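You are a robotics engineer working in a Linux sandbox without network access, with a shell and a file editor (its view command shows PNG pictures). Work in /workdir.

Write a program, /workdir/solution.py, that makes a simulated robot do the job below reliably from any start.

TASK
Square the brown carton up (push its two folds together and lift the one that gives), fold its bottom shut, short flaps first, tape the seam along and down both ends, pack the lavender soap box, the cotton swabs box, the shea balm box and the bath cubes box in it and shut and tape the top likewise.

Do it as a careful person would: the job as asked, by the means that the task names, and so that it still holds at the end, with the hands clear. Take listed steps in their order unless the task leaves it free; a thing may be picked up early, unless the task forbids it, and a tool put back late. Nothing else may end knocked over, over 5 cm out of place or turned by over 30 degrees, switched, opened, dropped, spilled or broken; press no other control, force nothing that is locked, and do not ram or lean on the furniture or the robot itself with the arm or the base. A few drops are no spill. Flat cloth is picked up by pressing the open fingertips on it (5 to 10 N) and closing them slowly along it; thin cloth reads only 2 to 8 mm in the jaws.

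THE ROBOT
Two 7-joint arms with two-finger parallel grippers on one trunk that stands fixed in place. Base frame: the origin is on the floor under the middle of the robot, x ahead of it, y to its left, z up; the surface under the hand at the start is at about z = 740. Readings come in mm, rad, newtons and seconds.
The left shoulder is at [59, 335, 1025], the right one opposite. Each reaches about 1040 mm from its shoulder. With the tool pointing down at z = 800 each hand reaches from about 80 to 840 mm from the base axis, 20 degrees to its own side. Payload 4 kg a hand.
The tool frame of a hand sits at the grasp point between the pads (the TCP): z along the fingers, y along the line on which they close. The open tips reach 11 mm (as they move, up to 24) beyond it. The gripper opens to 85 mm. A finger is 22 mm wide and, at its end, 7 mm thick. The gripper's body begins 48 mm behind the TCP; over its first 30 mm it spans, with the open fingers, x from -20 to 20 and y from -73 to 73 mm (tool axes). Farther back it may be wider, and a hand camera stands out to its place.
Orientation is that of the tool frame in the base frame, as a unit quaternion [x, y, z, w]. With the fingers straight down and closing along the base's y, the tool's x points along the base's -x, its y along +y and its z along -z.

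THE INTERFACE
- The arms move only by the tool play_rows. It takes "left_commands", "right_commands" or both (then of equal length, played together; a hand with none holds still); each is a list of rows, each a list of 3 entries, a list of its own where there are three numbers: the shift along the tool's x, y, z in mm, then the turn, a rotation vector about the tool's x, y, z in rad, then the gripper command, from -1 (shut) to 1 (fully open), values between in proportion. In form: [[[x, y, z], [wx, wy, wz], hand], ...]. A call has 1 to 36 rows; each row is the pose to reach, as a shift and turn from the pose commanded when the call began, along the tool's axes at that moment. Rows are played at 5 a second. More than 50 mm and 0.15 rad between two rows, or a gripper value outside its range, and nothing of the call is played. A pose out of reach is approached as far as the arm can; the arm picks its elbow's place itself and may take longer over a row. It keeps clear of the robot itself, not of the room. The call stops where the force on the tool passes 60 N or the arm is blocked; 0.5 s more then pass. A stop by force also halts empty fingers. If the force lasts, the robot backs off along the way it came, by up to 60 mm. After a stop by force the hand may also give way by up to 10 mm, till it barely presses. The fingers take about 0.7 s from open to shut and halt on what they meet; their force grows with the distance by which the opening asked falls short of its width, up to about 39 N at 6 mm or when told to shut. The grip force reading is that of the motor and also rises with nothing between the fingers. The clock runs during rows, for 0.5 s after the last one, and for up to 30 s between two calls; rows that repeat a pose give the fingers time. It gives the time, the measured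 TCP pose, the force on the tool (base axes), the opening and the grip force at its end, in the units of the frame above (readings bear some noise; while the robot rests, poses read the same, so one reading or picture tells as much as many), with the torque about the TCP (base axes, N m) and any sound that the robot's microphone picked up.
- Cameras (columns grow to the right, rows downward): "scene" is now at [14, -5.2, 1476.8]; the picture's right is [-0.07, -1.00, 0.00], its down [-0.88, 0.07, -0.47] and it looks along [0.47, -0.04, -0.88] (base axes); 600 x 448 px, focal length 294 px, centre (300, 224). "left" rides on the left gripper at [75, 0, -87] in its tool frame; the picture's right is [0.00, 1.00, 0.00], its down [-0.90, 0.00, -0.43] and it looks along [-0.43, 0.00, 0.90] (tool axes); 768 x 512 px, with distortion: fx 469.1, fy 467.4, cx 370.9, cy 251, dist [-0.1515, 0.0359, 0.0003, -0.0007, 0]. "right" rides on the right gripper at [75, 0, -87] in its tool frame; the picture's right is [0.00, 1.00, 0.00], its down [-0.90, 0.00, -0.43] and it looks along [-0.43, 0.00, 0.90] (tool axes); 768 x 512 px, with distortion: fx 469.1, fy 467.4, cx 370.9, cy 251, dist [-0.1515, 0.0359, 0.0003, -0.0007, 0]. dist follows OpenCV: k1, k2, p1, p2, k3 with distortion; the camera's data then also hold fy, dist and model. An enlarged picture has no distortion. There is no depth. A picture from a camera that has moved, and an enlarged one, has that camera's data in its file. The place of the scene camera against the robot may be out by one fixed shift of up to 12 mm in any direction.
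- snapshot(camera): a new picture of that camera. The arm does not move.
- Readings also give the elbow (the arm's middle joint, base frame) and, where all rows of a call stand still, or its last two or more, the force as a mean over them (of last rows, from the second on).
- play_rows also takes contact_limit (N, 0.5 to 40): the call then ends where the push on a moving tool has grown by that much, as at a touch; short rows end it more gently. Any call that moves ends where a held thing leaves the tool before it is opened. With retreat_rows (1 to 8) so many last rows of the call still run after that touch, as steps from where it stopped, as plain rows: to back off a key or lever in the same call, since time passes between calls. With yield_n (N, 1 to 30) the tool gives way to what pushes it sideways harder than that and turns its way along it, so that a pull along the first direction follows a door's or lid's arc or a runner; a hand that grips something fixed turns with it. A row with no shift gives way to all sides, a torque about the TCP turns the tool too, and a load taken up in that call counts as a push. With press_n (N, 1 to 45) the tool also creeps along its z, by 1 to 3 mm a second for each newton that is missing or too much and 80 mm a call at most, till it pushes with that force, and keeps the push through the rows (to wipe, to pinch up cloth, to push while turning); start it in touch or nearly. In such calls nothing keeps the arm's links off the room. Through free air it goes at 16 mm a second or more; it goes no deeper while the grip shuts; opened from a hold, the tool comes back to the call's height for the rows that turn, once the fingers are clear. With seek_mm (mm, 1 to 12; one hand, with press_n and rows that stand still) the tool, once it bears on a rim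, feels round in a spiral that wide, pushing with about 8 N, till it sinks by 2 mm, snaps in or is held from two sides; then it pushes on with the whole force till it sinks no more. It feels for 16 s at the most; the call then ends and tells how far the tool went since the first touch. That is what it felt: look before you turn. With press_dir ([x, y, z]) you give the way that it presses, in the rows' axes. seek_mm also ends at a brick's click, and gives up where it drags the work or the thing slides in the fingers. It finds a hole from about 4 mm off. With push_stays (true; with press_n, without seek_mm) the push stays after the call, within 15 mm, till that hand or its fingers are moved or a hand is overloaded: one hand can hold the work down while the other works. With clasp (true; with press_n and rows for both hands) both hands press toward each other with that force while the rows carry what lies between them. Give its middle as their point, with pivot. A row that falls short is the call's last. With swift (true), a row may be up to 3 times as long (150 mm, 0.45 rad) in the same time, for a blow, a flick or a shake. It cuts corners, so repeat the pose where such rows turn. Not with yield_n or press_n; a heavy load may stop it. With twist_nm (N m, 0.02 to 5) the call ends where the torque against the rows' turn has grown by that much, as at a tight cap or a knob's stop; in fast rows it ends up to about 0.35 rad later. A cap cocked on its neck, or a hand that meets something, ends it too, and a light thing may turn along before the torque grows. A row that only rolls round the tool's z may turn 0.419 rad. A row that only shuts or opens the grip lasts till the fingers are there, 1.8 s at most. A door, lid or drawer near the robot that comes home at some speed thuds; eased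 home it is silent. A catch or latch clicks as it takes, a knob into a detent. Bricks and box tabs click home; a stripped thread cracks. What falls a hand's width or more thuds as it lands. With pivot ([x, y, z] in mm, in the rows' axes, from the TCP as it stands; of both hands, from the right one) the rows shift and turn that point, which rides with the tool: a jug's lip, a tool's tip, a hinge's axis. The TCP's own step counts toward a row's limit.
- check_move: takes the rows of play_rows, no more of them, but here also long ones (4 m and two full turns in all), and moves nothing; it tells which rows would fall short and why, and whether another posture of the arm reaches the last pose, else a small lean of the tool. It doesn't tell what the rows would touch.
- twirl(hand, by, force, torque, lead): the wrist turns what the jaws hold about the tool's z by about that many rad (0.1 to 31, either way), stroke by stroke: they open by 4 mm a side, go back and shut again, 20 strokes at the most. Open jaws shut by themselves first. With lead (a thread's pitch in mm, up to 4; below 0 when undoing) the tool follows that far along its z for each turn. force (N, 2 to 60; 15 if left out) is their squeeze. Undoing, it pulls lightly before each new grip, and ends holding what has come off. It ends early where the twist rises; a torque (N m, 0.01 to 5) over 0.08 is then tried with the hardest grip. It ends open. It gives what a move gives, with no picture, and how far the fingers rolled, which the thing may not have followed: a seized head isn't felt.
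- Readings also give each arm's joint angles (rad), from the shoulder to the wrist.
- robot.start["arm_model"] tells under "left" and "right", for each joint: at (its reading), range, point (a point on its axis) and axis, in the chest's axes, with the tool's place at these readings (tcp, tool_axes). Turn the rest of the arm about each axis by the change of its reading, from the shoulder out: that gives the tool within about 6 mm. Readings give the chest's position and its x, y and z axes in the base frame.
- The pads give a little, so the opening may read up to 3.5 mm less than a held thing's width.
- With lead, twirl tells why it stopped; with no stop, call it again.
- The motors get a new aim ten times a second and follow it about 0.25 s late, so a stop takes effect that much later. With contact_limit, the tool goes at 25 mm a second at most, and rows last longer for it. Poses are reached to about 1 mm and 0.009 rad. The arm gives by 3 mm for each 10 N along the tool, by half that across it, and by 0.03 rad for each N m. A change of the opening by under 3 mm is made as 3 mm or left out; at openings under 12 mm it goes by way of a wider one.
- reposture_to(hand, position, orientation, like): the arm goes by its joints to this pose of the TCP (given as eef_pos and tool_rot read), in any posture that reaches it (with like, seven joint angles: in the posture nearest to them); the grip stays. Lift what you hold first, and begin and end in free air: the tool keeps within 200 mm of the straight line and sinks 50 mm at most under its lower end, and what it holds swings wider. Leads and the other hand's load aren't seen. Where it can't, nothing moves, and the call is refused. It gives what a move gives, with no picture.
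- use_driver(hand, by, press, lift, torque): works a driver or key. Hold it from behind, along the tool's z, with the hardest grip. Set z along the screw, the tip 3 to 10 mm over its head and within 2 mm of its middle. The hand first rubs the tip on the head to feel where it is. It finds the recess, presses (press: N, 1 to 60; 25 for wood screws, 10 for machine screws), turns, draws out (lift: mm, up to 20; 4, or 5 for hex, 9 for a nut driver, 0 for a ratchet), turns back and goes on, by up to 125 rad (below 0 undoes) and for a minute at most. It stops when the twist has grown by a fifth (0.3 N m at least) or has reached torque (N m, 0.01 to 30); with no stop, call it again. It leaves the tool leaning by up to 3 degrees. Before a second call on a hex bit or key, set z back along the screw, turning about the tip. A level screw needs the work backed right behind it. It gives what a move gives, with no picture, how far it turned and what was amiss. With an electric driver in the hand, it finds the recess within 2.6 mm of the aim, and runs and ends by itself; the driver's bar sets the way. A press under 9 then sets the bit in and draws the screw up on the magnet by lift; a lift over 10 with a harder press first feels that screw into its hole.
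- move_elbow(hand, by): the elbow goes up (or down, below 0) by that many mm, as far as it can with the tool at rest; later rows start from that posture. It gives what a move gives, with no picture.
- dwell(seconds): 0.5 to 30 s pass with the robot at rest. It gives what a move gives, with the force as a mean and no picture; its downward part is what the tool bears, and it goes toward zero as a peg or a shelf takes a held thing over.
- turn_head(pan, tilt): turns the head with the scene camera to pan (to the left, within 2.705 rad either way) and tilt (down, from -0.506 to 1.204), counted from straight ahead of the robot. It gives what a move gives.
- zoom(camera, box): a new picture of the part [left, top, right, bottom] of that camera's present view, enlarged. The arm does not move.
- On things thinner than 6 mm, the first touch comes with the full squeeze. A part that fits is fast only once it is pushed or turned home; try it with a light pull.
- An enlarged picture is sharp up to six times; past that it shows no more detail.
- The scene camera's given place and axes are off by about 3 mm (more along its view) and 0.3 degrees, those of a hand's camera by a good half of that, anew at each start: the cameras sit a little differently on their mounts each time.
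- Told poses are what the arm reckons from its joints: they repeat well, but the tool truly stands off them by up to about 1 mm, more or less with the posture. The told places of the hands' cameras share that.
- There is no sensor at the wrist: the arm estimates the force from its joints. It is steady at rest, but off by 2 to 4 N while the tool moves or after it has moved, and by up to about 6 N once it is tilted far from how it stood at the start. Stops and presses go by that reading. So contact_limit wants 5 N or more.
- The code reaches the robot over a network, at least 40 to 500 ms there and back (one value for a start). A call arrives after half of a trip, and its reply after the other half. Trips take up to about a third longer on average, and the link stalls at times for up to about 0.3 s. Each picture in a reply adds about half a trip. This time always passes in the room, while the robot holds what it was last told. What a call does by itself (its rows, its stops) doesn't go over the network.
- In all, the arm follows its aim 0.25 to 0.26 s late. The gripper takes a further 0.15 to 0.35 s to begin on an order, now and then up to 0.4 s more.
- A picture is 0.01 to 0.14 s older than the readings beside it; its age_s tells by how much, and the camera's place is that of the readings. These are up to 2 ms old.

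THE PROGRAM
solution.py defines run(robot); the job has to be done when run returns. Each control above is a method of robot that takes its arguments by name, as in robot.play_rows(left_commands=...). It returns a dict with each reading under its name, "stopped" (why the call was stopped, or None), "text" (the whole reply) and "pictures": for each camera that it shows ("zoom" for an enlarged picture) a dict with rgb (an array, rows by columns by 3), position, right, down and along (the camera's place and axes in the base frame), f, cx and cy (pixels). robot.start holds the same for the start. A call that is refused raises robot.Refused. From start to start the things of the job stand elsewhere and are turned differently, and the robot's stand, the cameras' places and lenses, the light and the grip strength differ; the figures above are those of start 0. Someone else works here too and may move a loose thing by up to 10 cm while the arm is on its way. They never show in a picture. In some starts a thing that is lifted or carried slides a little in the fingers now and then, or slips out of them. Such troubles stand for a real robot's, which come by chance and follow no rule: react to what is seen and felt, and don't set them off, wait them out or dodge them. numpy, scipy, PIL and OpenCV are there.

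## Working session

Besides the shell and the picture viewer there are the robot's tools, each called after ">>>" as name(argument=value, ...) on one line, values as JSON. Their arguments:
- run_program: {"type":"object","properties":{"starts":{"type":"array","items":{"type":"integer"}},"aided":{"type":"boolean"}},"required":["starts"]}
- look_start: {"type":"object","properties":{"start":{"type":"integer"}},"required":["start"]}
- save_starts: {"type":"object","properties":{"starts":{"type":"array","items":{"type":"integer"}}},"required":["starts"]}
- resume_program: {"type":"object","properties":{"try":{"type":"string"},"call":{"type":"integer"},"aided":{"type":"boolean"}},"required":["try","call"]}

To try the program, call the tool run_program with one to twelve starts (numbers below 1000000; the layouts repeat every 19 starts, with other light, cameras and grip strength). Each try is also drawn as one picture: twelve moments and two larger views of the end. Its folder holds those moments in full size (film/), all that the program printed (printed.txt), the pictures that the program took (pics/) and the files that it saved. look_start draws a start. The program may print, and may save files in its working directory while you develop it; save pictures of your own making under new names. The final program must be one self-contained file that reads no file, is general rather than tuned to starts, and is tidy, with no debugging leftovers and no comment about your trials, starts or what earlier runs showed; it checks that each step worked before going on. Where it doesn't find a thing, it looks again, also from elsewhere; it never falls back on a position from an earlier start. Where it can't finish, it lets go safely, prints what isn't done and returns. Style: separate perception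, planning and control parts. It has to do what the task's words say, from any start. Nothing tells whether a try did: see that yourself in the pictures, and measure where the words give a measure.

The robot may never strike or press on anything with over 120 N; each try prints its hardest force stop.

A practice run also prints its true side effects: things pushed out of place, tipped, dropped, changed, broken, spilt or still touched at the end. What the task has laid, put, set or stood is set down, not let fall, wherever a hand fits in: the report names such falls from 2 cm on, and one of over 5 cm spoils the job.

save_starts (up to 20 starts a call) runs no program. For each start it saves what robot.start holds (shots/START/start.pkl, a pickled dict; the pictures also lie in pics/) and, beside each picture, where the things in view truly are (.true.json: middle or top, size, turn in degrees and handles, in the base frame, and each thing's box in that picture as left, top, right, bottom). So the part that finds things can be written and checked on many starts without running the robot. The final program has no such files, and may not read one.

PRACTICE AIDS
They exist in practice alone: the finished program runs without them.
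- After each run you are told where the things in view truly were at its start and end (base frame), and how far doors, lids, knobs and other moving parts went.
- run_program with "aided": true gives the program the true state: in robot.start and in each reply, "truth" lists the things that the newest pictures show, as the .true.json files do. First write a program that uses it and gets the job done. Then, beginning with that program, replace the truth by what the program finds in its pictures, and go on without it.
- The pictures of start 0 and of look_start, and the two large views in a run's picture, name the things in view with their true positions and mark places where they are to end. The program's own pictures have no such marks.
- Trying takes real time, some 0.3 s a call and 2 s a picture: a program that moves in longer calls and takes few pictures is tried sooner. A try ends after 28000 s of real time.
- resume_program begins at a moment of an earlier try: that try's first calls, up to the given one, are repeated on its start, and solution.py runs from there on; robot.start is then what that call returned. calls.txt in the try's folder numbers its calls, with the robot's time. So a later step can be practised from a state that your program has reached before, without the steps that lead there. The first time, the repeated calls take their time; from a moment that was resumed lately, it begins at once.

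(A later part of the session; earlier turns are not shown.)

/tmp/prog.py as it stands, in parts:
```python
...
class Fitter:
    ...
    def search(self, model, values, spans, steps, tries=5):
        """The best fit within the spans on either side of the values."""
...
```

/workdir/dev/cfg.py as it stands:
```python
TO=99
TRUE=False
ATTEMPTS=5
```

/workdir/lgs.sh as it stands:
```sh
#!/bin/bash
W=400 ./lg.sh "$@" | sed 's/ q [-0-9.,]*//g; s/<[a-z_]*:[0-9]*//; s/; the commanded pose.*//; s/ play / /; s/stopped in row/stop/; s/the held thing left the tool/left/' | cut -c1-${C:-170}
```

```bash
cd /workdir; cat dev/h.py; ls runs/066_start216 | head -20; grep -n "box" runs/066_start216/fits.txt 2>/dev/null | tail -22
```

```text
# ---------------- development harness ----------------
import os, pickle, sys, time, traceback
from scipy import ndimage
exec(open('/workdir/dev/table_truth.py').read())
np.set_printoptions(precision=1, suppress=True, linewidth=200)
CFG = dict(RESUME=None, TO=99, TRUE=True, EXTRA=None)
exec(open('/workdir/dev/cfg.py').read(), CFG)


def where():
    f, o = sys._getframe(), []
    while f:
        if type(f.f_locals.get('self')).__name__ == 'Job' and f.f_code.co_name[0] != '<':
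            o.append(f'{f.f_code.co_name}:{f.f_lineno}')
        f = f.f_back
    return '<'.join(o[:2])


class Proxy:
    def __init__(s, robot, start, n):
        s.r, s.start, s.n, s.Refused, s.job, s.truth, s.k = robot, start, n, robot.Refused, None, {}, 0
        s.log = open('log.txt', 'w')
        s.pending, s.memory = None, {}

    def flush(s):
        if s.pending and s.job:
            a, t = s.job.arms, s.pending
            for h in t[1]:
                f = lambda v, d=1: ','.join(f'{x:.{d}f}' for x in v)
                t[0] += f' |{h[0]} {f(a.measured(h).p, 0)} e {f(a.give(h))} F {f(a.force(h), 0)}'
                if a.reading[h + '_gripper_force'] > 3: t[0] += f' op {a.opening(h)}/{a.reading[h + "_gripper_force"]:.0f}'
                if h == 'right' and 15 < a.opening(h) < 30: t[0] += f' T {f(a.torque(h), 2)}'
                t[0] += f' q {f(a.joints(h))}'
            s.log.write(t[0] + t[2] + '\n'); s.log.flush()
        s.pending = None

    def __getattr__(s, name):
        def call(**k):
            s.flush()
            try:
                r = getattr(s.r, name)(**k)
            except s.Refused as e:
                s.log.write(f'REFUSED {name} {where()} {e}\n'); print('REFUSED', name, where(), str(e)[:200]); raise
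            s.n += 1
            known = ('time_s', 'left_', 'right_', 'chest', 'head pan')
            extra = [l for l in r['text'].splitlines() if l and not l.startswith(known) and 'joints allow' not in l] if name not in ('zoom', 'snapshot') else []
            extra = ' ## ' + ' / '.join(extra)[:260] if extra else ''
            hs = [h for h in HANDS if h + '_commands' in k or k.get('hand') == h]
            s.pending = [f'{s.n} {r.get("time_s", 0):.0f}s {name[:4]} {where()}' + (f' by {k["by"]:.0f}' if 'by' in k else ''), hs, extra]
            if name in ('zoom', 'snapshot'):
                s.truth = {t['name']: t for t in r.get('truth', [])}
                s.k += 1
                s.shot = dict(n=s.n, where=where(), picture=r['pictures']['zoom' if name == 'zoom' else k['camera']], camera=k['camera'], truth=s.truth,
                              reading={a: b for a, b in s.job.arms.reading.items() if a not in ('pictures', 'truth', 'text')}, tag=getattr(s.job.sight, 'tag', None) if s.job else None)
                pickle.dump(s.shot, open(f'shot_{s.n:03d}.pkl', 'wb'))
                s.pending[2] = ' ' + angles(s.truth)
            return r
        return call


def angles(T):
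    d = {''.join(x[0] for x in n.split()[2:]).upper(): int(t['now']) for n, t in T.items() if 'now' in t}
    o = ' '.join(f'{k}={v}' for k, v in sorted(d.items(), key=lambda kv: kv[0][1:] + kv[0]))
    if 'brown carton' in T: o += ' F%s y%s t%s' % tuple(T['brown carton'][k] for k in ('centre', 'yaw', 'tilt'))
    return o


def true_carton(T, memory):
    try: return true_carton_(T, memory)
    except (TypeError, KeyError): return None


def true_carton_(T, memory):
    """(Place, Shape) from the truth list; memory keeps the angles of hidden parts."""
    for n, t in T.items():
        if n.startswith('brown carton ') and 'now' in t: memory[n[13:]] = t['now']
    P = lambda k: np.array(T['brown carton' + k]['centre']) if 'brown carton' + k in T else None
    F, L, R, B = P(''), P(' left wall'), P(' right wall'), P(' back wall')
    ax = [t['axis'] for n, t in T.items() if n.startswith('brown carton ') and n.endswith('wall')]
    if not ax: return None
    wall = memory.get('left wall', memory.get('right wall', 180 - memory.get('back wall', 90)))
    if abs(ax[0][2]) < 0.7:
        stand = 'lying' if memory.get('front bottom flap', 0) > 70 or memory.get('back bottom flap', 0) > 70 else 'tube'
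    else:
        stand = 'inverted' if max(p[2] for p in (F, L, R, B) if p is not None) > 830 else 'upright'
    if stand == 'tube' and F is not None and abs(wall) < 8:
        t = T['brown carton']; return Place(float(F[0]), float(F[1]), float(wrap(t['yaw'] + 90, 180) - 90)), FLAT
    if stand == 'tube':
        if L is not None and R is not None: u = unit((R - L) * [1, 1, 0])
        elif L is None and R is None: u = unit((B - F) * [1, 1, 0])
        else: u = unit((B - L) * [1, 1, 0]) if L is not None else unit((R - B) * [1, 1, 0])
        c = F if F is not None else (L + (110 - 75 * cos(wall)) * u if L is not None else R - (110 + 75 * cos(wall)) * u)
        return Place(float(c[0]), float(c[1]), float(np.degrees(np.arctan2(u[1], u[0])))), (FLAT if wall < 8 else Shape('tube', wall))
    def part(side):
        for k in (' wall', ' bottom flap', ' top flap'):
            n = 'brown carton' if (side, k) == ('front', ' wall') else 'brown carton ' + side + k
            if n in T and (k == ' wall' or abs(T[n]['now']) < 1.5): return np.array(T[n]['centre'])
    F, B, L, R = map(part, ('front', 'back', 'left', 'right'))
    if L is not None and R is not None: c = (L + R) / 2; u = unit((R - L) * [1, 1, 0])
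    elif F is not None and B is not None: c = (F + B) / 2; u = unit((c - L if L is not None else R - c) * [1, 1, 0])
    else:
        t = T['brown carton']; u = np.array([cos(t['yaw']), sin(t['yaw']), 0]); E = L if L is not None else R
        if (E - F) @ u * (1 if L is None else -1) < 0: u = -u
        c = E + (112 if L is not None else -112) * u
    place = Place(float(c[0]), float(c[1]), float(np.degrees(np.arctan2(u[1], u[0]))))
    flaps = (0.0, 0.0, 0.0)
    if stand != 'lying':
        end = ' bottom flap' if stand == 'inverted' else ' top flap'
        front_near = (F - c) @ place.w < 0 if F is not None else (B - c) @ place.w > 0
        f, b = memory.get('front' + end, 0), memory.get('back' + end, 0)
        flaps = ((f, b) if front_near else (b, f)) + (min(memory.get('left' + end, 0), memory.get('right' + end, 0)),)
    return place, Shape(stand, 90.0, flaps)


class TruthSight:
    def __init__(s, robot, arms):
        s.r, s.arms, s.tag, s.memory = robot, arms, None, {}
        s.table = object.__new__(TruthTable)

    def zoom(s, middle, half):
        v = View(s.scene); c = v.project(middle); r = half * v.focal[0] / np.linalg.norm(middle - v.position); W, H = v.size
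        r = min(r, H / 2)
        c = np.clip(c, [r * W / H, r], [W - r * W / H, H - r])
        s.r.zoom(camera='scene', box=[int(c[0] - r * W / H), int(c[1] - r), int(c[0] + r * W / H), int(c[1] + r)])

    def survey(s, attempt):
        s.tag = ('survey',)
        s.r.turn_head(pan=-0.3, tilt=1.0)
        s.scene = s.r.snapshot(camera='scene')['pictures']['scene']
        flat = true_carton(s.r.truth, s.memory)[0]
        L = min(pickle.load(open('/workdir/dev/layouts.pkl', 'rb')), key=lambda L: np.hypot(*(L['carton'][0][:2] - [flat.x, flat.y])) + abs(wrap(L['carton'][1] - flat.yaw)))
        s.table.__dict__.update(truth_table(L).__dict__)
        s.zoom(np.array([500, 50, TABLE]), 330); s.zoom(np.array([480, -420, TABLE]), 360)
        s.tag = ('carton', freeze(flat), [freeze(FLAT)])
        s.zoom(flat.at(75), 240)
        return flat, Place(*L['gun'])

    def map_table(s, carton, shape):
        if shape.stand != 'tube':
            s.tag = ('map', freeze(carton), freeze(shape))
            s.r.snapshot(camera='scene')

    def carton(s, expected, shapes, word='carton'):
        s.tag = (word, freeze(expected), [freeze(x) for x in shapes])
        s.zoom(expected.at(75, 0, 0) if shapes[0] == FLAT else expected.at(0, 0, 110), 240)
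        got = true_carton(s.r.truth, s.memory)
        if got is None:
            print(word, 'hidden'); return expected, shapes[0]
        off = got[0].frame.T[:2] @ (got[0].at() - expected.at())
        if np.abs(off).max() > 6 or abs(wrap(got[0].yaw - expected.yaw)) > 2.5 or (word == 'carton' and got[1].stand == 'tube' and got[1] != FLAT):
            print(f'{word} {where()} {got[1].stand} {got[1].wall:.0f} off {off} {wrap(got[0].yaw - expected.yaw):.1f}')
        return got

    def align(s, place, shape, hands):
        got = s.carton(place, [shape], 'align')[0]
        for h in hands: s.r.snapshot(camera=h)
        return got

    def carton_moved(s, place, shape):
        return not s.carton(place, [shape], 'moved')[0].near(place, 6, 3)

    def gun(s, expected):
        if 'red tape gun' not in s.r.truth: s.r.snapshot(camera='scene')
        t = s.r.truth['red tape gun']; got = Place(*t['centre'][:2], t['yaw'])
        if not got.near(expected, 8, 4): print('gun off', got.at() - expected.at(), wrap(got.yaw - expected.yaw), t['tilt'])
        return got

    def find_gun(s, expected, carton, shape):
        s.tag = ('find_gun', freeze(expected), freeze(carton), freeze(shape))
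        s.zoom(expected.at(), 220)
        return s.gun(expected)

    def lying_gun(s, expected):
        s.tag = ('gun', freeze(expected))
        s.r.snapshot(camera='right')
        return s.gun(expected)

    def held_gun(s, hold):
        s.tag = ('held', hold.p, hold.R)
        s.r.snapshot(camera='right')
        t, m = s.r.truth['red tape gun'], s.arms.measured('right')
        c, h = m.R.T @ (t['centre'] - m.p), m.R.T @ (t['handles'][0] - m.p)
        tilt = np.degrees(np.arctan2((c - h)[2], (c - h)[0])); R = leaning(-X, tilt, X)
        p = -R @ c; p[1] = GUN_GRIP[1]
        if np.linalg.norm(p - hold.p) > 2.5 or abs(R[0, 2] - hold.R[0, 2]) > 0.03: print('held', p, round(tilt, 1))
        return GunHold(p, R)

    def untaped(s, carton, rim):
        s.tag = ('tape', freeze(carton), rim)
        s.r.snapshot(camera='left')
        s.r.snapshot(camera='right')

    def true_box(s, name):
        if name not in s.r.truth: s.r.snapshot(camera='scene')
        t = s.r.truth[name]
        if t['tilt'] > 10: print(name, 'tilt', t['tilt'])
        return Box(name, Place(*t['centre'][:2], t['yaw']), GOODS[name], t['foot_top_z'][0] - TABLE)

    def find_box(s, name, carton):
        s.tag = ('find_box', name, freeze(carton))
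        s.zoom(np.array([490, 260, TABLE]), 230)
        return s.true_box(name)

    def box(s, box):
        s.tag = ('box', box.name, freeze(box))
        s.r.snapshot(camera='left')
        got = s.true_box(box.name)
        if got.place.distance(box.place) > 8: print(box.name, 'off', got.place.at() - box.place.at())
        return got


def watch(cls):
    notes, G = [], globals()
    def fitted(name):
        f = G[name]
        def g(*a, **k):
            t0 = time.process_time(); r = f(*a, **k); fit = r[0] if isinstance(r, tuple) else r
            notes.append(f'[e{fit.edges:.2f} c{fit.colour:.2f} n{fit.seen:.0f} s{fit.score:.0f} {fit.values if name in ("camera_error", "fit_carton") else ""} {time.process_time() - t0:.1f}s]'); return r
        G[name] = g
    for n in ('fit_carton', 'camera_error', 'fit_lying_gun', 'fit_hold', 'fit_box'): fitted(n)
    def show(v):
        if isinstance(v, Place): return f'({v.x:.0f} {v.y:.0f} {v.yaw:.1f})'
        if isinstance(v, Shape): return f'{v.stand} {v.wall:.0f} {[int(x) for x in v.flaps]}'
        if isinstance(v, Box): return f'{v.name[:4]}{show(v.place)}{v.size[2]:.0f}'
        if isinstance(v, GunHold): return f'{v.p - GUN_GRIP} tilt {v.tilt:.1f}'
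        if isinstance(v, dict): v = list(v.values())
        return ' '.join(map(show, v)) if isinstance(v, (tuple, list)) else str(v)
    def errors(s, name, a, r):
        T = s.robot.truth
        if not T or r is None: return None
        def diff(p, q, per=360): return np.r_[q.local(p.at()), wrap(p.yaw - q.yaw, per)]
        if name in ('carton', 'align'):
            t = true_carton(T, s.robot.memory); return t and diff(r[0] if name == 'carton' else r, t[0], 180)
        if name in ('find_gun', 'lying_gun') and 'red tape gun' in T: t = T['red tape gun']; return diff(r, Place(*t['centre'][:2], t['yaw']))
        if name in ('box', 'packed_box') and r.name in T: t = T[r.name]; return diff(r.place, Place(*t['centre'][:2], t['yaw']), 90)
        if name == 'held_gun' and 'red tape gun' in T:
            t, m = T['red tape gun'], s.arms.measured('right'); c, h = m.R.T @ (t['centre'] - m.p), m.R.T @ (t['handles'][0] - m.p)
            R = leaning(-X, np.degrees(np.arctan2((c - h)[2], (c - h)[0])), X); p = -R @ c; p[1] = GUN_GRIP[1]
            return m.R.T @ (r.roller(m) - GunHold(p, R).roller(m))
    def method(name):
        f = getattr(cls, name)
        def g(s, *a):
            s.tag = (name, *freeze([list(x) if isinstance(x, tuple) else x for x in a])); notes.clear(); r = err = None
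            try: r = f(s, *a); return r
            finally:
                try: err = errors(s, name, a, r)
                except Exception as e: notes.append(f'ERR {e!r}')
                s.robot.flush(); line = f'   > {name} {show(r)} {"" if err is None else f"err {err}"} {" ".join(notes)}' + (f' shift {s.shift}' if name == 'align' else '') + (f' {show(s.table.places)}' if name == 'survey' else '')
                s.robot.log.write(line + '\n'); s.robot.log.flush()
                if err is not None and np.abs(err).max() > 7: print(s.robot.n, line[:200])
        setattr(cls, name, g)
    for n in ('survey', 'carton', 'align', 'carton_moved', 'untaped', 'find_gun', 'lying_gun', 'held_gun', 'goods', 'box', 'packed_box'): method(n)


KINDS = ('Place', 'Pose', 'GunHold', 'Shape', 'Box', 'TruthTable', 'Table')


def freeze(v):
    if type(v).__name__ in KINDS: return ('@' + type(v).__name__, freeze(dict(v.__dict__)))
    if isinstance(v, dict): return {k: freeze(x) for k, x in v.items()}
    if isinstance(v, list): return [freeze(x) for x in v]
    return v


def thaw(v):
    if isinstance(v, tuple) and v and isinstance(v[0], str) and v[0][:1] == '@':
        o = object.__new__(globals()[v[0][1:]]); o.__dict__.update(thaw(v[1])); return o
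    if isinstance(v, dict): return {k: thaw(x) for k, x in v.items()}
    if isinstance(v, list): return [thaw(x) for x in v]
    return v


def run(robot):
    global Sight
    if CFG['TRUE']: Sight = TruthSight
    elif 'watch' in globals(): watch(Sight)
    saved = pickle.load(open('/workdir/runs/' + CFG['RESUME'], 'rb')) if robot.start['time_s'] > 0 else None
    start = saved['start'] if saved else {k: v for k, v in robot.start.items()}
    proxy = Proxy(robot, start, saved['calls'] if saved else 0)
    job = proxy.job = Job(proxy)
    first = 0
    if saved:
        job.__dict__.update(thaw(saved['job'])); job.sight.__dict__.update(thaw(saved['sight']))
        job.arms.told, job.arms.held, job.arms.reading, job.planner.table, first = thaw(saved['told']), saved['held'], robot.start, job.sight.table, saved['step']
    if CFG.get('PATCH'):
        globals().update(job=job, arms=job.arms, robot=proxy); exec(open('/workdir/dev/' + CFG['PATCH']).read(), globals())
    t0, marks, let_go = time.time(), [], job.let_go

    def loud():
        e = sys.exc_info()[1]
        print(f'TROUBLE call {proxy.n}', str(e)[:150], [f'{f.name}:{f.lineno}' for f in traceback.extract_tb(e.__traceback__)][1:][-3:])
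        let_go()
    job.let_go = loud
    job.ATTEMPTS = CFG.get('ATTEMPTS', 3)
    try:
        for k, (name, step) in list(enumerate(job.steps()))[first:CFG['TO']]:
            if not job.do(name, step): raise Trouble('gave up: ' + name)
            keep = lambda o, skip: freeze({a: b for a, b in o.__dict__.items() if a not in skip})
            pickle.dump(dict(start=start, calls=proxy.n, step=k + 1, told=freeze(job.arms.told), held=job.arms.held,
                             job=keep(job, ('arms', 'sight', 'planner', 'let_go')), sight=keep(job.sight, ('r', 'robot', 'arms', 'models'))), open(f's{k + 1}.pkl', 'wb'))
            marks.append(f's{k + 1}={proxy.n}')
        if CFG['EXTRA']:
            globals().update(job=job, arms=job.arms, robot=proxy); exec(open('/workdir/dev/' + CFG['EXTRA']).read(), globals())
    except Exception as e:
        print('FAILED', type(e).__name__, e, [f'{f.name}:{f.lineno}' for f in traceback.extract_tb(e.__traceback__)][-6:])
        proxy.snapshot(camera='scene')
    proxy.flush()
    open('marks.txt', 'w').write(' '.join(marks))
    print(*marks[-2:], f'{time.time() - t0:.0f}s real')
calls.txt
film
film.png
log.txt
marks.txt
pics
printed.txt
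s1.pkl
s10.pkl
s11.pkl
s12.pkl
s13.pkl
s14.pkl
s15.pkl
s16.pkl
s17.pkl
s18.pkl
s2.pkl
s3.pkl
s4.pkl
```

```bash
cd /workdir; export OMP_NUM_THREADS=1 OPENBLAS_NUM_THREADS=1; grep "> box\|> goods" runs/066_start216/log.txt | cut -c1-200; python3 dev/margins.py '05[89]_*' '06*_*'; grep -h "> box" runs/05[89]_*/log.txt runs/06*/log.txt | python3 -c "
import sys,re
R=[]
for l in sys.stdin:
    m=re.search(r'\[e(-?[\d.]+) c([\d.]+) n(\d+) s(-?\d+)',l)
    if m: R.append((float(m[1])+float(m[2]),l.strip()[:120]))
print(len(R))
for r in sorted(R)[:25]: print(round(r[0],2),r[1])"
```

```text
   > goods lave(489 178 63.8)34 cott(411 317 63.5)40 shea(529 259 -26.9)40 bath(371 236 63.6)36  [e0.54 c0.45 n108 s83  1.2s] [e0.54 c0.80 n103 s115  1.1s] [e0.52 c0.59 n79 s72  0.9s] [e0.58 c0.89 n10
   > box lave(487 177 243.8)34 err [ 0.5 -1.2 -0.2] [e0.57 c0.87 n87 s115  0.5s]
   > box lave(488 177 243.8)34 err [ 0.9 -1.3 -0.2] [e0.41 c0.89 n87 s104  0.6s]
   > box lave(488 177 244.2)34 err [ 0.7 -2.4  0.2] [e0.21 c0.95 n85 s90  0.3s]
   > goods cott(411 317 63.5)40 shea(529 259 63.1)40 bath(371 236 63.8)36  [e0.54 c0.80 n103 s116  1.3s] [e0.50 c0.59 n79 s71  1.0s] [e0.58 c0.90 n104 s124  1.2s]
   > box cott(410 316 243.8)40 err [ 0.8 -0.1 -0.2] [e0.52 c0.87 n82 s107  0.6s]
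   > box cott(411 315 243.8)40 err [ 0.5 -0.5 -0.2] [e0.47 c0.97 n84 s113  0.6s]
   > box cott(412 315 244.2)40 err [ 1.  -1.5  0.2] [e0.27 c0.95 n82 s93  0.3s]
   > goods shea(529 259 -26.9)40 bath(371 236 63.8)36  [e0.50 c0.59 n79 s71  1.0s] [e0.59 c0.89 n104 s125  1.1s]
   > box None  [e0.54 c0.03 n65 s42  0.5s]
   > goods shea(529 259 63.1)40 bath(371 236 63.8)36  [e0.51 c0.62 n79 s74  0.9s] [e0.58 c0.92 n104 s122  1.1s]
   > box shea(528 258 243.5)40 err [ 1.8 -0.9 -0.5] [e0.52 c0.19 n65 s50  0.4s]
   > box shea(527 258 243.8)40 err [ 1.1 -0.9 -0.2] [e0.53 c0.65 n68 s75  0.5s]
   > box shea(528 258 244.3)40 err [ 1.8 -1.3  0.3] [e0.33 c0.58 n69 s56  0.3s]
   > goods bath(371 236 63.6)36  [e0.59 c0.90 n104 s125  1.2s]
   > box bath(370 234 244.0)36 err [ 0.6 -0.2 -0. ] [e0.55 c0.70 n81 s94  0.5s]
   > box bath(370 235 244.0)36 err [ 0.7  0.2 -0. ] [e0.53 c0.94 n80 s110  0.6s]
   > box bath(370 235 244.0)36 err [ 0.7  0.2 -0. ] [e0.37 c0.85 n78 s89  0.3s]
align bring_to_taping              n= 34 e 0.30/0.37 c 0.00/0.00 seen 172 err max [2.6 2.2 0.4]
align draw_open                    n= 55 e 0.31/0.38 c 0.00/0.00 seen 157 err max [1.9 2.6 0.4]
align slide_flat                   n= 46 e 0.32/0.44 c 0.49/0.81 seen 100 err max [1.6 2.1 0.7]
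box take_box2121                   n= 50 e 0.35/0.51 c 0.76/0.90 seen 65 err max [1.4 1.  0.8]
box take_box2128                   n= 94 e 0.33/0.52 c 0.21/0.82 seen 65 err max [1.6 1.9 1.2]
box take_box2129                   n= 25 e 0.19/0.30 c 0.83/0.92 seen 69 err max [1.2 2.  0.9]
box take_box2136                   n= 46 e 0.18/0.34 c 0.56/0.88 seen 69 err max [1.5 2.4 1.2]
box take_box2195                   n=108 e 0.32/0.51 c 0.33/0.82 seen 65 err max [1.4 2.  0.9]
box take_box2196                   n= 28 e 0.35/0.50 c 0.38/0.79 seen 62 err max [3.4 4.7 0.9]
box take_box2203                   n=105 e 0.32/0.52 c 0.03/0.83 seen 53 err max [1.8 2.7 1. ]
box take_box2206                   n= 53 e 0.16/0.32 c 0.56/0.83 seen 60 err max [ 2.3 23.7  1. ]
box take_box2207                   n= 12 e 0.21/0.33 c 0.60/0.88 seen 69 err max [0.9 1.8 0.9]
box take_box2214                   n= 48 e 0.17/0.35 c 0.57/0.85 seen 65 err max [1.8 2.4 1.2]
carton inverted                    n=310 e 0.31/0.37 c 0.00/0.00 seen 142 err max [3.1 3.4 1. ]
carton lying                       n= 43 e 0.34/0.42 c 0.00/0.00 seen 144 err max [2.5 2.1 0.6]
carton tube                        n=143 e 0.13/0.43 c 0.00/0.65 seen 72 err max [ 75.5 355.5  22.1]
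carton upright                     n=415 e 0.32/0.39 c 0.00/0.00 seen 126 err max [3.4 2.9 0.8]
carton_moved confirm               n=659 e 0.31/0.38 c 0.00/0.00 seen 34 
find_gun put_gun_back              n= 82 e 0.42/0.51 c 0.92/0.98 seen 218 err max [5.5 6.4 0.9]
find_gun take_gun                  n= 96 e 0.13/0.50 c 0.00/0.97 seen 7 err max [5.8 6.7 0.9]
goods pack                         n=189 e 0.09/0.54 c 0.11/0.67 seen 34 
held_gun check_hold                n=267 e 0.39/0.51 c 0.59/0.92 seen 94 err max [3.8 0.  4.7]
held_gun return_gun                n= 89 e 0.29/0.46 c 0.60/0.86 seen 85 err max [5.7 0.  6.2]
lying_gun take_gun                 n=276 e 0.43/0.55 c 0.61/0.84 seen 150 err max [2.  2.8 1.7]
packed_box see_packed              n=171 e 0.22/0.63 c 0.00/0.80 seen 50 err max [ 2.  17.3  6.8]
survey survey                      n= 48  
untaped check_tape                 n= 89 e 0.19/0.27 c 0.00/0.00 seen 118 
569
0.57 > box None  [e0.54 c0.03 n65 s42  0.5s]
0.71 > box shea(528 258 243.5)40 err [ 1.8 -0.9 -0.5] [e0.52 c0.19 n65 s50  0.4s]
0.73 > box shea(540 232 -105.6)40 err [-0.2  0.1  0.4] [e0.52 c0.21 n65 s51  0.4s]
0.8 > box shea(435 200 -136.3)40 err [ 0.7 -0.2 -0.3] [e0.46 c0.34 n65 s54  0.4s]
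0.8 > box shea(481 172 240.2)40 err [-1.6 -0.3  1.2] [e0.42 c0.38 n65 s53  0.4s]
0.81 > box shea(449 119 -120.2)40 err [-0.2 -1.4 -0.2] [e0.42 c0.39 n67 s51  0.5s]
0.81 > box shea(480 173 -121.1)40 err [-0.5  1.2 -0.1] [e0.42 c0.39 n65 s54  0.4s]
0.81 > box shea(621 111 253.1)40 err [0.2 0.7 0.1] [e0.37 c0.44 n68 s52  0.5s]
0.83 > box shea(417 215 264.9)40 err [-0.4  0.5 -0.1] [e0.58 c0.25 n65 s57  0.4s]
0.83 > box shea(434 200 223.7)40 err [ 1.  -0.  -0.3] [e0.45 c0.38 n65 s56  0.5s]
0.85 > box shea(438 331 229.2)40 err [0.3 0.1 0.2] [e0.47 c0.38 n66 s57  0.4s]
0.86 > box shea(479 173 -121.4)40 err [ 0.6  0.1 -0.4] [e0.45 c0.41 n65 s56  0.5s]
0.86 > box shea(600 131 248.4)40 err [-0.4 -1.   0.4] [e0.51 c0.35 n68 s56  0.5s]
0.86 > box shea(621 110 253.6)40 err [-0.4  0.2  0.6] [e0.45 c0.41 n65 s55  0.5s]
0.87 > box shea(449 120 -120.0)40 err [-0.7 -1.  -0. ] [e0.48 c0.39 n65 s57  0.4s]
0.87 > box shea(600 131 248.4)40 err [-0.8 -1.2  0.4] [e0.50 c0.37 n65 s58  0.4s]
0.88 > box cott(606 138 195.1)40 err [-2.3 23.7 -0.9] [e0.16 c0.72 n60 s37  0.3s]
0.9 > box lave(535 136 163.3)34 err [ 0.5 -0.4  0.3] [e0.28 c0.62 n85 s67  0.4s]
0.9 > box shea(438 331 229.6)40 err [-0.2  0.4  0.6] [e0.46 c0.44 n68 s59  0.5s]
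0.91 > box lave(657 55 -83.4)34 err [ 0.2 -1.9  0.6] [e0.18 c0.73 n85 s70  0.3s]
0.91 > box shea(449 119 149.1)40 err [-0.1 -1.2 -0.9] [e0.34 c0.57 n69 s56  0.3s]
0.91 > box shea(528 258 244.3)40 err [ 1.8 -1.3  0.3] [e0.33 c0.58 n69 s56  0.3s]
0.91 > box shea(413 39 185.2)40 err [ 0.2 -2.1  1.2] [e0.25 c0.66 n69 s55  0.3s]
0.92 > box shea(418 217 265.3)40 err [-1.2 -0.8  0.3] [e0.35 c0.57 n69 s57  0.3s]
0.92 > box shea(540 231 -106.2)40 err [-0.8  0.1 -0.2] [e0.49 c0.43 n68 s60  0.5s]
```

```bash
cd /workdir; ls -d runs/05[3-9]_* runs/06* | wc -l; grep -H "Could not\|TROUBLE\|FAILED" runs/05[3-9]_*/printed.txt runs/06*/printed.txt | grep -v "TROUBLE.*066\|066.*TROUBLE\|06[45].*TROUBLE" | sed 's/runs\///; s/\/printed.txt//' | cut -c1-150
```

```text
80
055_start0:TROUBLE call 201 the left hand has lost its hold ['pack:1400', 'move:845', '_check_loads:730']
055_start12:FAILED TypeError unsupported operand type(s) for -: 'NoneType' and 'float' ['run:1667', 'do:960', 'survey:1006', 'survey:1545', 'true_cart
056_start1:TROUBLE call 221 something is in the way of the cotton swabs box ['pack:1420', 'take_box:1390']
056_start1:TROUBLE call 232 something is in the way of the cotton swabs box ['pack:1420', 'take_box:1390']
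056_start1:TROUBLE call 243 something is in the way of the cotton swabs box ['pack:1420', 'take_box:1390']
056_start1:FAILED Trouble something is in the way of the cotton swabs box ['run:1691', 'do:986', 'do:982', 'pack:1420', 'take_box:1390']
056_start10:FAILED TypeError unsupported operand type(s) for -: 'NoneType' and 'float' ['run:1691', 'do:982', 'fold_shut:1226', 'look:1015', 'carton:1
056_start16:TROUBLE call 219 the left hand has lost its hold ['take_box:1391', 'take:886', '_check_loads:752']
056_start17:TROUBLE call 34 the carton does not stay square ['square_up:1101']
056_start17:TROUBLE call 42 stopped in row 4 (left hand): the force on the tool passed its limit at 62 N (the readings are from after the stop); the c
056_start17:TROUBLE call 49 stopped in row 3 (left hand): the force on the tool passed its limit at 67 N (the readings are from after the stop); the c
056_start17:FAILED Trouble stopped in row 3 (left hand): the force on the tool passed its limit at 67 N (the readings are from after the stop); the co
056_start26:TROUBLE call 101 the right hand has lost its hold ['carry:929', 'move:867', '_check_loads:752']
056_start4:FAILED TypeError unsupported operand type(s) for -: 'float' and 'NoneType' ['run:1691', 'do:982', 'survey:1028', 'survey:1569', 'true_carto
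056_start8:TROUBLE call 37 the carton does not stay square ['square_up:1101']
056_start8:TROUBLE call 46 stopped in row 4 (left hand): the force on the tool passed its limit at 68 N (the readings are from after the stop); the co
056_start8:TROUBLE call 158 the right hand has lost its hold ['carry:929', 'move:867', '_check_loads:752']
058_start0:TROUBLE call 194 the lavender soap box is not under the hand ['take_box:2129', 'g:2446', 'box:1055']
058_start12:TROUBLE call 217 the lavender soap box is not under the hand ['take_box:2129', 'g:2446', 'box:1055']
058_start12:TROUBLE call 230 the lavender soap box is not under the hand ['take_box:2129', 'g:2446', 'box:1055']
058_start12:TROUBLE call 243 the lavender soap box is not under the hand ['take_box:2129', 'g:2446', 'box:1055']
058_start12:FAILED Trouble the lavender soap box is not under the hand ['do:1722', 'do:1718', 'pack:2184', 'take_box:2129', 'g:2446', 'box:1055']
058_start26:TROUBLE call 208 the lavender soap box is not under the hand ['take_box:2129', 'g:2446', 'box:1055']
059_start109:TROUBLE call 93 the right hand has lost its hold ['lift:1635', 'move:1607', '_check_loads:1492']
059_start109:TROUBLE call 152 there is too little tape on the seam on the right ['tape:2118', 'check_tape:2108']
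059_start109:TROUBLE call 313 the shea balm box is not in the carton ['pack:2196']
059_start109:TROUBLE call 433 there is too little tape on the seam on the right ['tape:2118', 'check_tape:2108']
059_start110:TROUBLE call 14 left hand out of reach, approached as far as the arm can: row 1 (row 1: joint 4 at its end (1 is at the shoulder); short 
059_start110:TROUBLE call 26 left hand out of reach, approached as far as the arm can: row 1 (row 1: joint 4 at its end (1 is at the shoulder); short 
059_start110:TROUBLE call 37 left hand out of reach, approached as far as the arm can: row 1 (row 1: joint 4 at its end (1 is at the shoulder); short 
059_start110:TROUBLE call 48 left hand out of reach, approached as far as the arm can: row 1 (row 1: joint 4 at its end (1 is at the shoulder); short 
059_start110:FAILED Trouble left hand out of reach, approached as far as the arm can: row 1 (row 1: joint 4 at its end (1 is at the shoulder); short b
059_start117:TROUBLE call 263 the left hand has lost its hold ['swing:1673', 'move:1607', '_check_loads:1492']
059_start117:TROUBLE call 274 stopped in row 8 (left hand): the force on the tool passed its limit at 80 N (the readings are from after the stop); the
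059_start117:TROUBLE call 294 the carton was moved ['pack:2192', 'put_in:2169', 'confirm:1761']
059_start117:TROUBLE call 330 stopped in row 19 (right hand): the arm was blocked; the commanded pose is now the measured one ['fold_shut:1957', 'fold
059_start117:TROUBLE call 342 stopped in row 18 (right hand): the arm was blocked; the commanded pose is now the measured one ['fold_shut:1957', 'fold
059_start117:TROUBLE call 354 stopped in row 18 (right hand): the arm was blocked; the commanded pose is now the measured one ['fold_shut:1957', 'fold
059_start117:TROUBLE call 364 stopped in row 18 (right hand): the arm was blocked; the commanded pose is now the measured one ['fold_shut:1957', 'fold
059_start117:FAILED Trouble stopped in row 18 (right hand): the arm was blocked; the commanded pose is now the measured one ['run:2504', 'do:1727', 'd
062_start190:TROUBLE call 256 the left hand has lost its hold ['put_in:2237', 'move:1650', '_check_loads:1535']
062_start190:TROUBLE call 354 there is too little tape on the end wall on the left ['tape:2183', 'check_tape:2169']
062_start194:TROUBLE call 268 the left hand has lost its hold ['put_in:2237', 'move:1650', '_check_loads:1535']
062_start195:TROUBLE call 12 the carton is not where it was ['slide_flat:1821', 'g:2523', 'align:988']
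062_start205:TROUBLE call 216 the cotton swabs box was moved ['pack:2261', 'take_box:2208']
062_start205:TROUBLE call 272 the left hand has lost its hold ['put_in:2237', 'move:1650', '_check_loads:1535']
062_start205:TROUBLE call 326 the right hand has lost its hold ['lift:1678', 'move:1650', '_check_loads:1535']
063_start300:Could not pack the cotton swabs box at attempt 1: the left hand has lost its hold.
063_start301:Could not pack the bath cubes box at attempt 1: the bath cubes box was moved.
063_start303:Could not pack the shea balm box at attempt 1: the left hand has lost its hold.
063_start305:Could not pack the cotton swabs box at attempt 1: something is in the way of the cotton swabs box.
064_start197:FAILED PicklingError Can't pickle <function tape at 0x7fa53fed0860>: import of module '<run_path>' failed ['run:2578']
064_start202:FAILED PicklingError Can't pickle <function tape at 0x7fde38ba4860>: import of module '<run_path>' failed ['run:2578']
064_start203:FAILED PicklingError Can't pickle <function tape at 0x7f65fd928860>: import of module '<run_path>' failed ['run:2578']
066_start190:Could not tape the bottom at attempt 1: the right hand has lost its hold.
066_start190:Could not tape the bottom at attempt 2: the tape gun is not to be seen.
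066_start190:Could not tape the bottom at attempt 3: the tape gun is not to be seen.
066_start190:Could not tape the bottom at attempt 4: the tape gun is not to be seen.
066_start190:Could not tape the bottom at attempt 5: the tape gun is not to be seen.
066_start190:FAILED Trouble gave up: tape the bottom ['run:2583']
066_start208:Could not pack the shea balm box at attempt 1: the left hand has lost its hold.
066_start210:Could not pack the lavender soap box at attempt 1: something is in the way of the lavender soap box.
066_start211:Could not square the carton up at attempt 1: the carton does not stay square.
066_start212:Could not pack the shea balm box at attempt 1: the left hand has lost its hold.
066_start212:Could not pack the bath cubes box at attempt 1: the left hand has lost its hold.
066_start212:Could not pack the bath cubes box at attempt 2: the left hand has lost its hold.
066_start216:Could not pack the shea balm box at attempt 1: the shea balm box is not under the hand.
066_start218:Could not pack the lavender soap box at attempt 1: something is in the way of the lavender soap box.
```

```bash
cd /workdir; for r in 210 218; do n=$(grep -o 'TROUBLE call [0-9]*' runs/066_start$r/printed.txt | head -1 | awk '{print $3}'); awk -v a=$((n-7)) -v b=$((n+9)) '$1+0>=a && $1+0<=b {p=1} $1+0>b {p=0} p' runs/066_start$r/log.txt | sed 's/ q [-0-9.,]*//g; s/<[a-z_]*:[0-9]*//' | grep -v "zoom\|snap" | cut -c1-210; echo; done
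```

```text
   > box lave(372 165 149.6)34 err [-0.   0.4 -0.4] [e0.53 c0.86 n86 s109  0.5s]
192 546s play take_box:2202 |l 370,160,841 e 0.4,-0.1,-0.1 F 2,0,2
   > box lave(403 163 149.6)34 err [ 0.7 -0.2 -0.4] [e0.48 c0.75 n87 s107  0.5s]
194 550s play take_box:2202 |l 400,158,842 e 0.2,0.4,0.5 F 1,-2,1
   > box lave(402 162 149.6)34 err [ 0.8 -0.7 -0.4] [e0.45 c0.82 n87 s100  0.5s]
196 554s play take_box:2210 |l 399,157,827 e -0.2,-0.0,0.4 F 1,-0,0
197 556s play take_box:2211 |l 399,157,810 e -0.2,0.5,0.3 F 2,-1,-0
198 558s play take_box:2212 |l 400,157,797 e 0.0,0.0,0.0 F 1,-1,1 ## stopped in row 5 (left hand): the force on the tool changed by as much as was asked; the commanded pose now lies on the row's line, as far al
199 562s play withdraw:1787 |l 400,156,1035 e -0.1,-1.0,-0.3 F 2,-2,-1
200 564s play withdraw:1787 |r 430,-519,1065 e -0.2,0.3,-0.2 F -0,0,-3
201 567s play aside:1794 |l 459,338,1035 e -0.8,-1.6,0.4 F 2,-0,-2 |r 429,-520,1035 e -0.6,-0.3,0.0 F 1,-0,-2
   > carton (450 -129 -140.2) upright 90 [0, 0, 0] err [ 1.  -0.8 -0.3] [e0.40 c0.00 n200 s39 [ 450.2 -129.  -140.2] 0.2s]
   > goods lave(402 164 -30.8)34 cott(516 233 -30.8)40 shea(449 120 -120.8)40 bath(438 279 -30.8)36  [e0.50 c0.80 n108 s113  1.3s] [e0.45 c0.93 n99 s118  1.2s] [e0.50 c0.37 n80 s51  0.9s] [e0.57 c0.93 n97 s124 
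204 580s play take_box:2202 |l 418,188,946 e 0.0,-1.4,0.0 F 2,-1,2
   > box lave(402 163 -30.4)34 err [-0.3 -0.3 -0.4] [e0.62 c0.90 n88 s122  0.5s]
206 585s play take_box:2202 |l 417,190,841 e -0.8,-1.0,-0.5 F 2,-1,2
   > box lave(402 162 -30.4)34 err [ 0.2 -1.3 -0.4] [e0.45 c0.77 n87 s96  0.5s]

   > goods lave(621 100 103.8)34 cott(472 157 104.5)40 shea(599 188 14.5)40 bath(495 69 103.8)36  [e0.64 c0.87 n83 s134  1.3s] [e0.50 c0.72 n89 s106  1.2s] [e0.54 c0.45 n69 s75  0.9s] [e0.69 c0.45 n77 s89  1.2s
190 533s play take_box:2202 |l 627,102,946 e -0.2,0.4,-0.3 F -0,1,-1
   > box lave(619 100 283.8)34 err [-0.8  1.1 -0.2] [e0.56 c0.89 n87 s117  0.5s]
192 538s play take_box:2202 |l 625,102,842 e 0.4,0.9,1.0 F 0,1,-0
   > box lave(620 100 283.8)34 err [-0.5  0.4 -0.2] [e0.46 c0.89 n87 s107  0.6s]
194 542s play take_box:2210 |l 625,102,827 e -0.4,0.4,1.1 F 1,1,-0
195 544s play take_box:2211 |l 626,103,810 e 0.2,1.0,0.6 F 1,0,-2
196 546s play take_box:2212 |l 626,102,791 e 0.0,0.0,0.0 F 0,1,1 ## stopped in row 6 (left hand): the force on the tool changed by as much as was asked; the commanded pose now lies on the row's line, as far alo
197 550s play withdraw:1787 |l 625,104,1035 e -0.8,1.3,0.1 F 1,0,-1
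198 552s play withdraw:1787 |r 430,-520,1066 e -0.1,0.0,0.1 F -0,-2,-1
199 556s play aside:1794 |l 460,342,1033 e 0.1,1.7,-2.1 F 1,2,-0 |r 430,-520,1034 e 0.3,-0.3,-0.6 F 0,-1,0
   > carton (452 -162 -139.8) upright 90 [0, 0, 0] err [1.  0.4 0.3] [e0.41 c0.00 n199 s42 [ 452.  -161.5 -139.8] 0.2s]
   > goods lave(622 130 103.3)34 cott(472 157 104.5)40 shea(599 188 104.5)40 bath(494 69 103.8)36  [e0.62 c0.89 n82 s120  1.2s] [e0.50 c0.72 n89 s106  1.2s] [e0.57 c0.37 n69 s72  0.9s] [e0.68 c0.45 n77 s91  1.1
202 567s play take_box:2202 |l 654,138,946 e -0.1,0.2,-0.5 F 1,1,-1
   > box lave(620 130 283.3)34 err [-1.1  1.2  0.3] [e0.62 c0.91 n88 s124  0.5s]
204 571s play take_box:2202 |l 652,137,840 e -0.4,0.0,-1.4 F 0,0,-0
   > box lave(621 130 283.6)34 err [-0.5  0.2  0.6] [e0.45 c0.89 n87 s107  0.6s]
```

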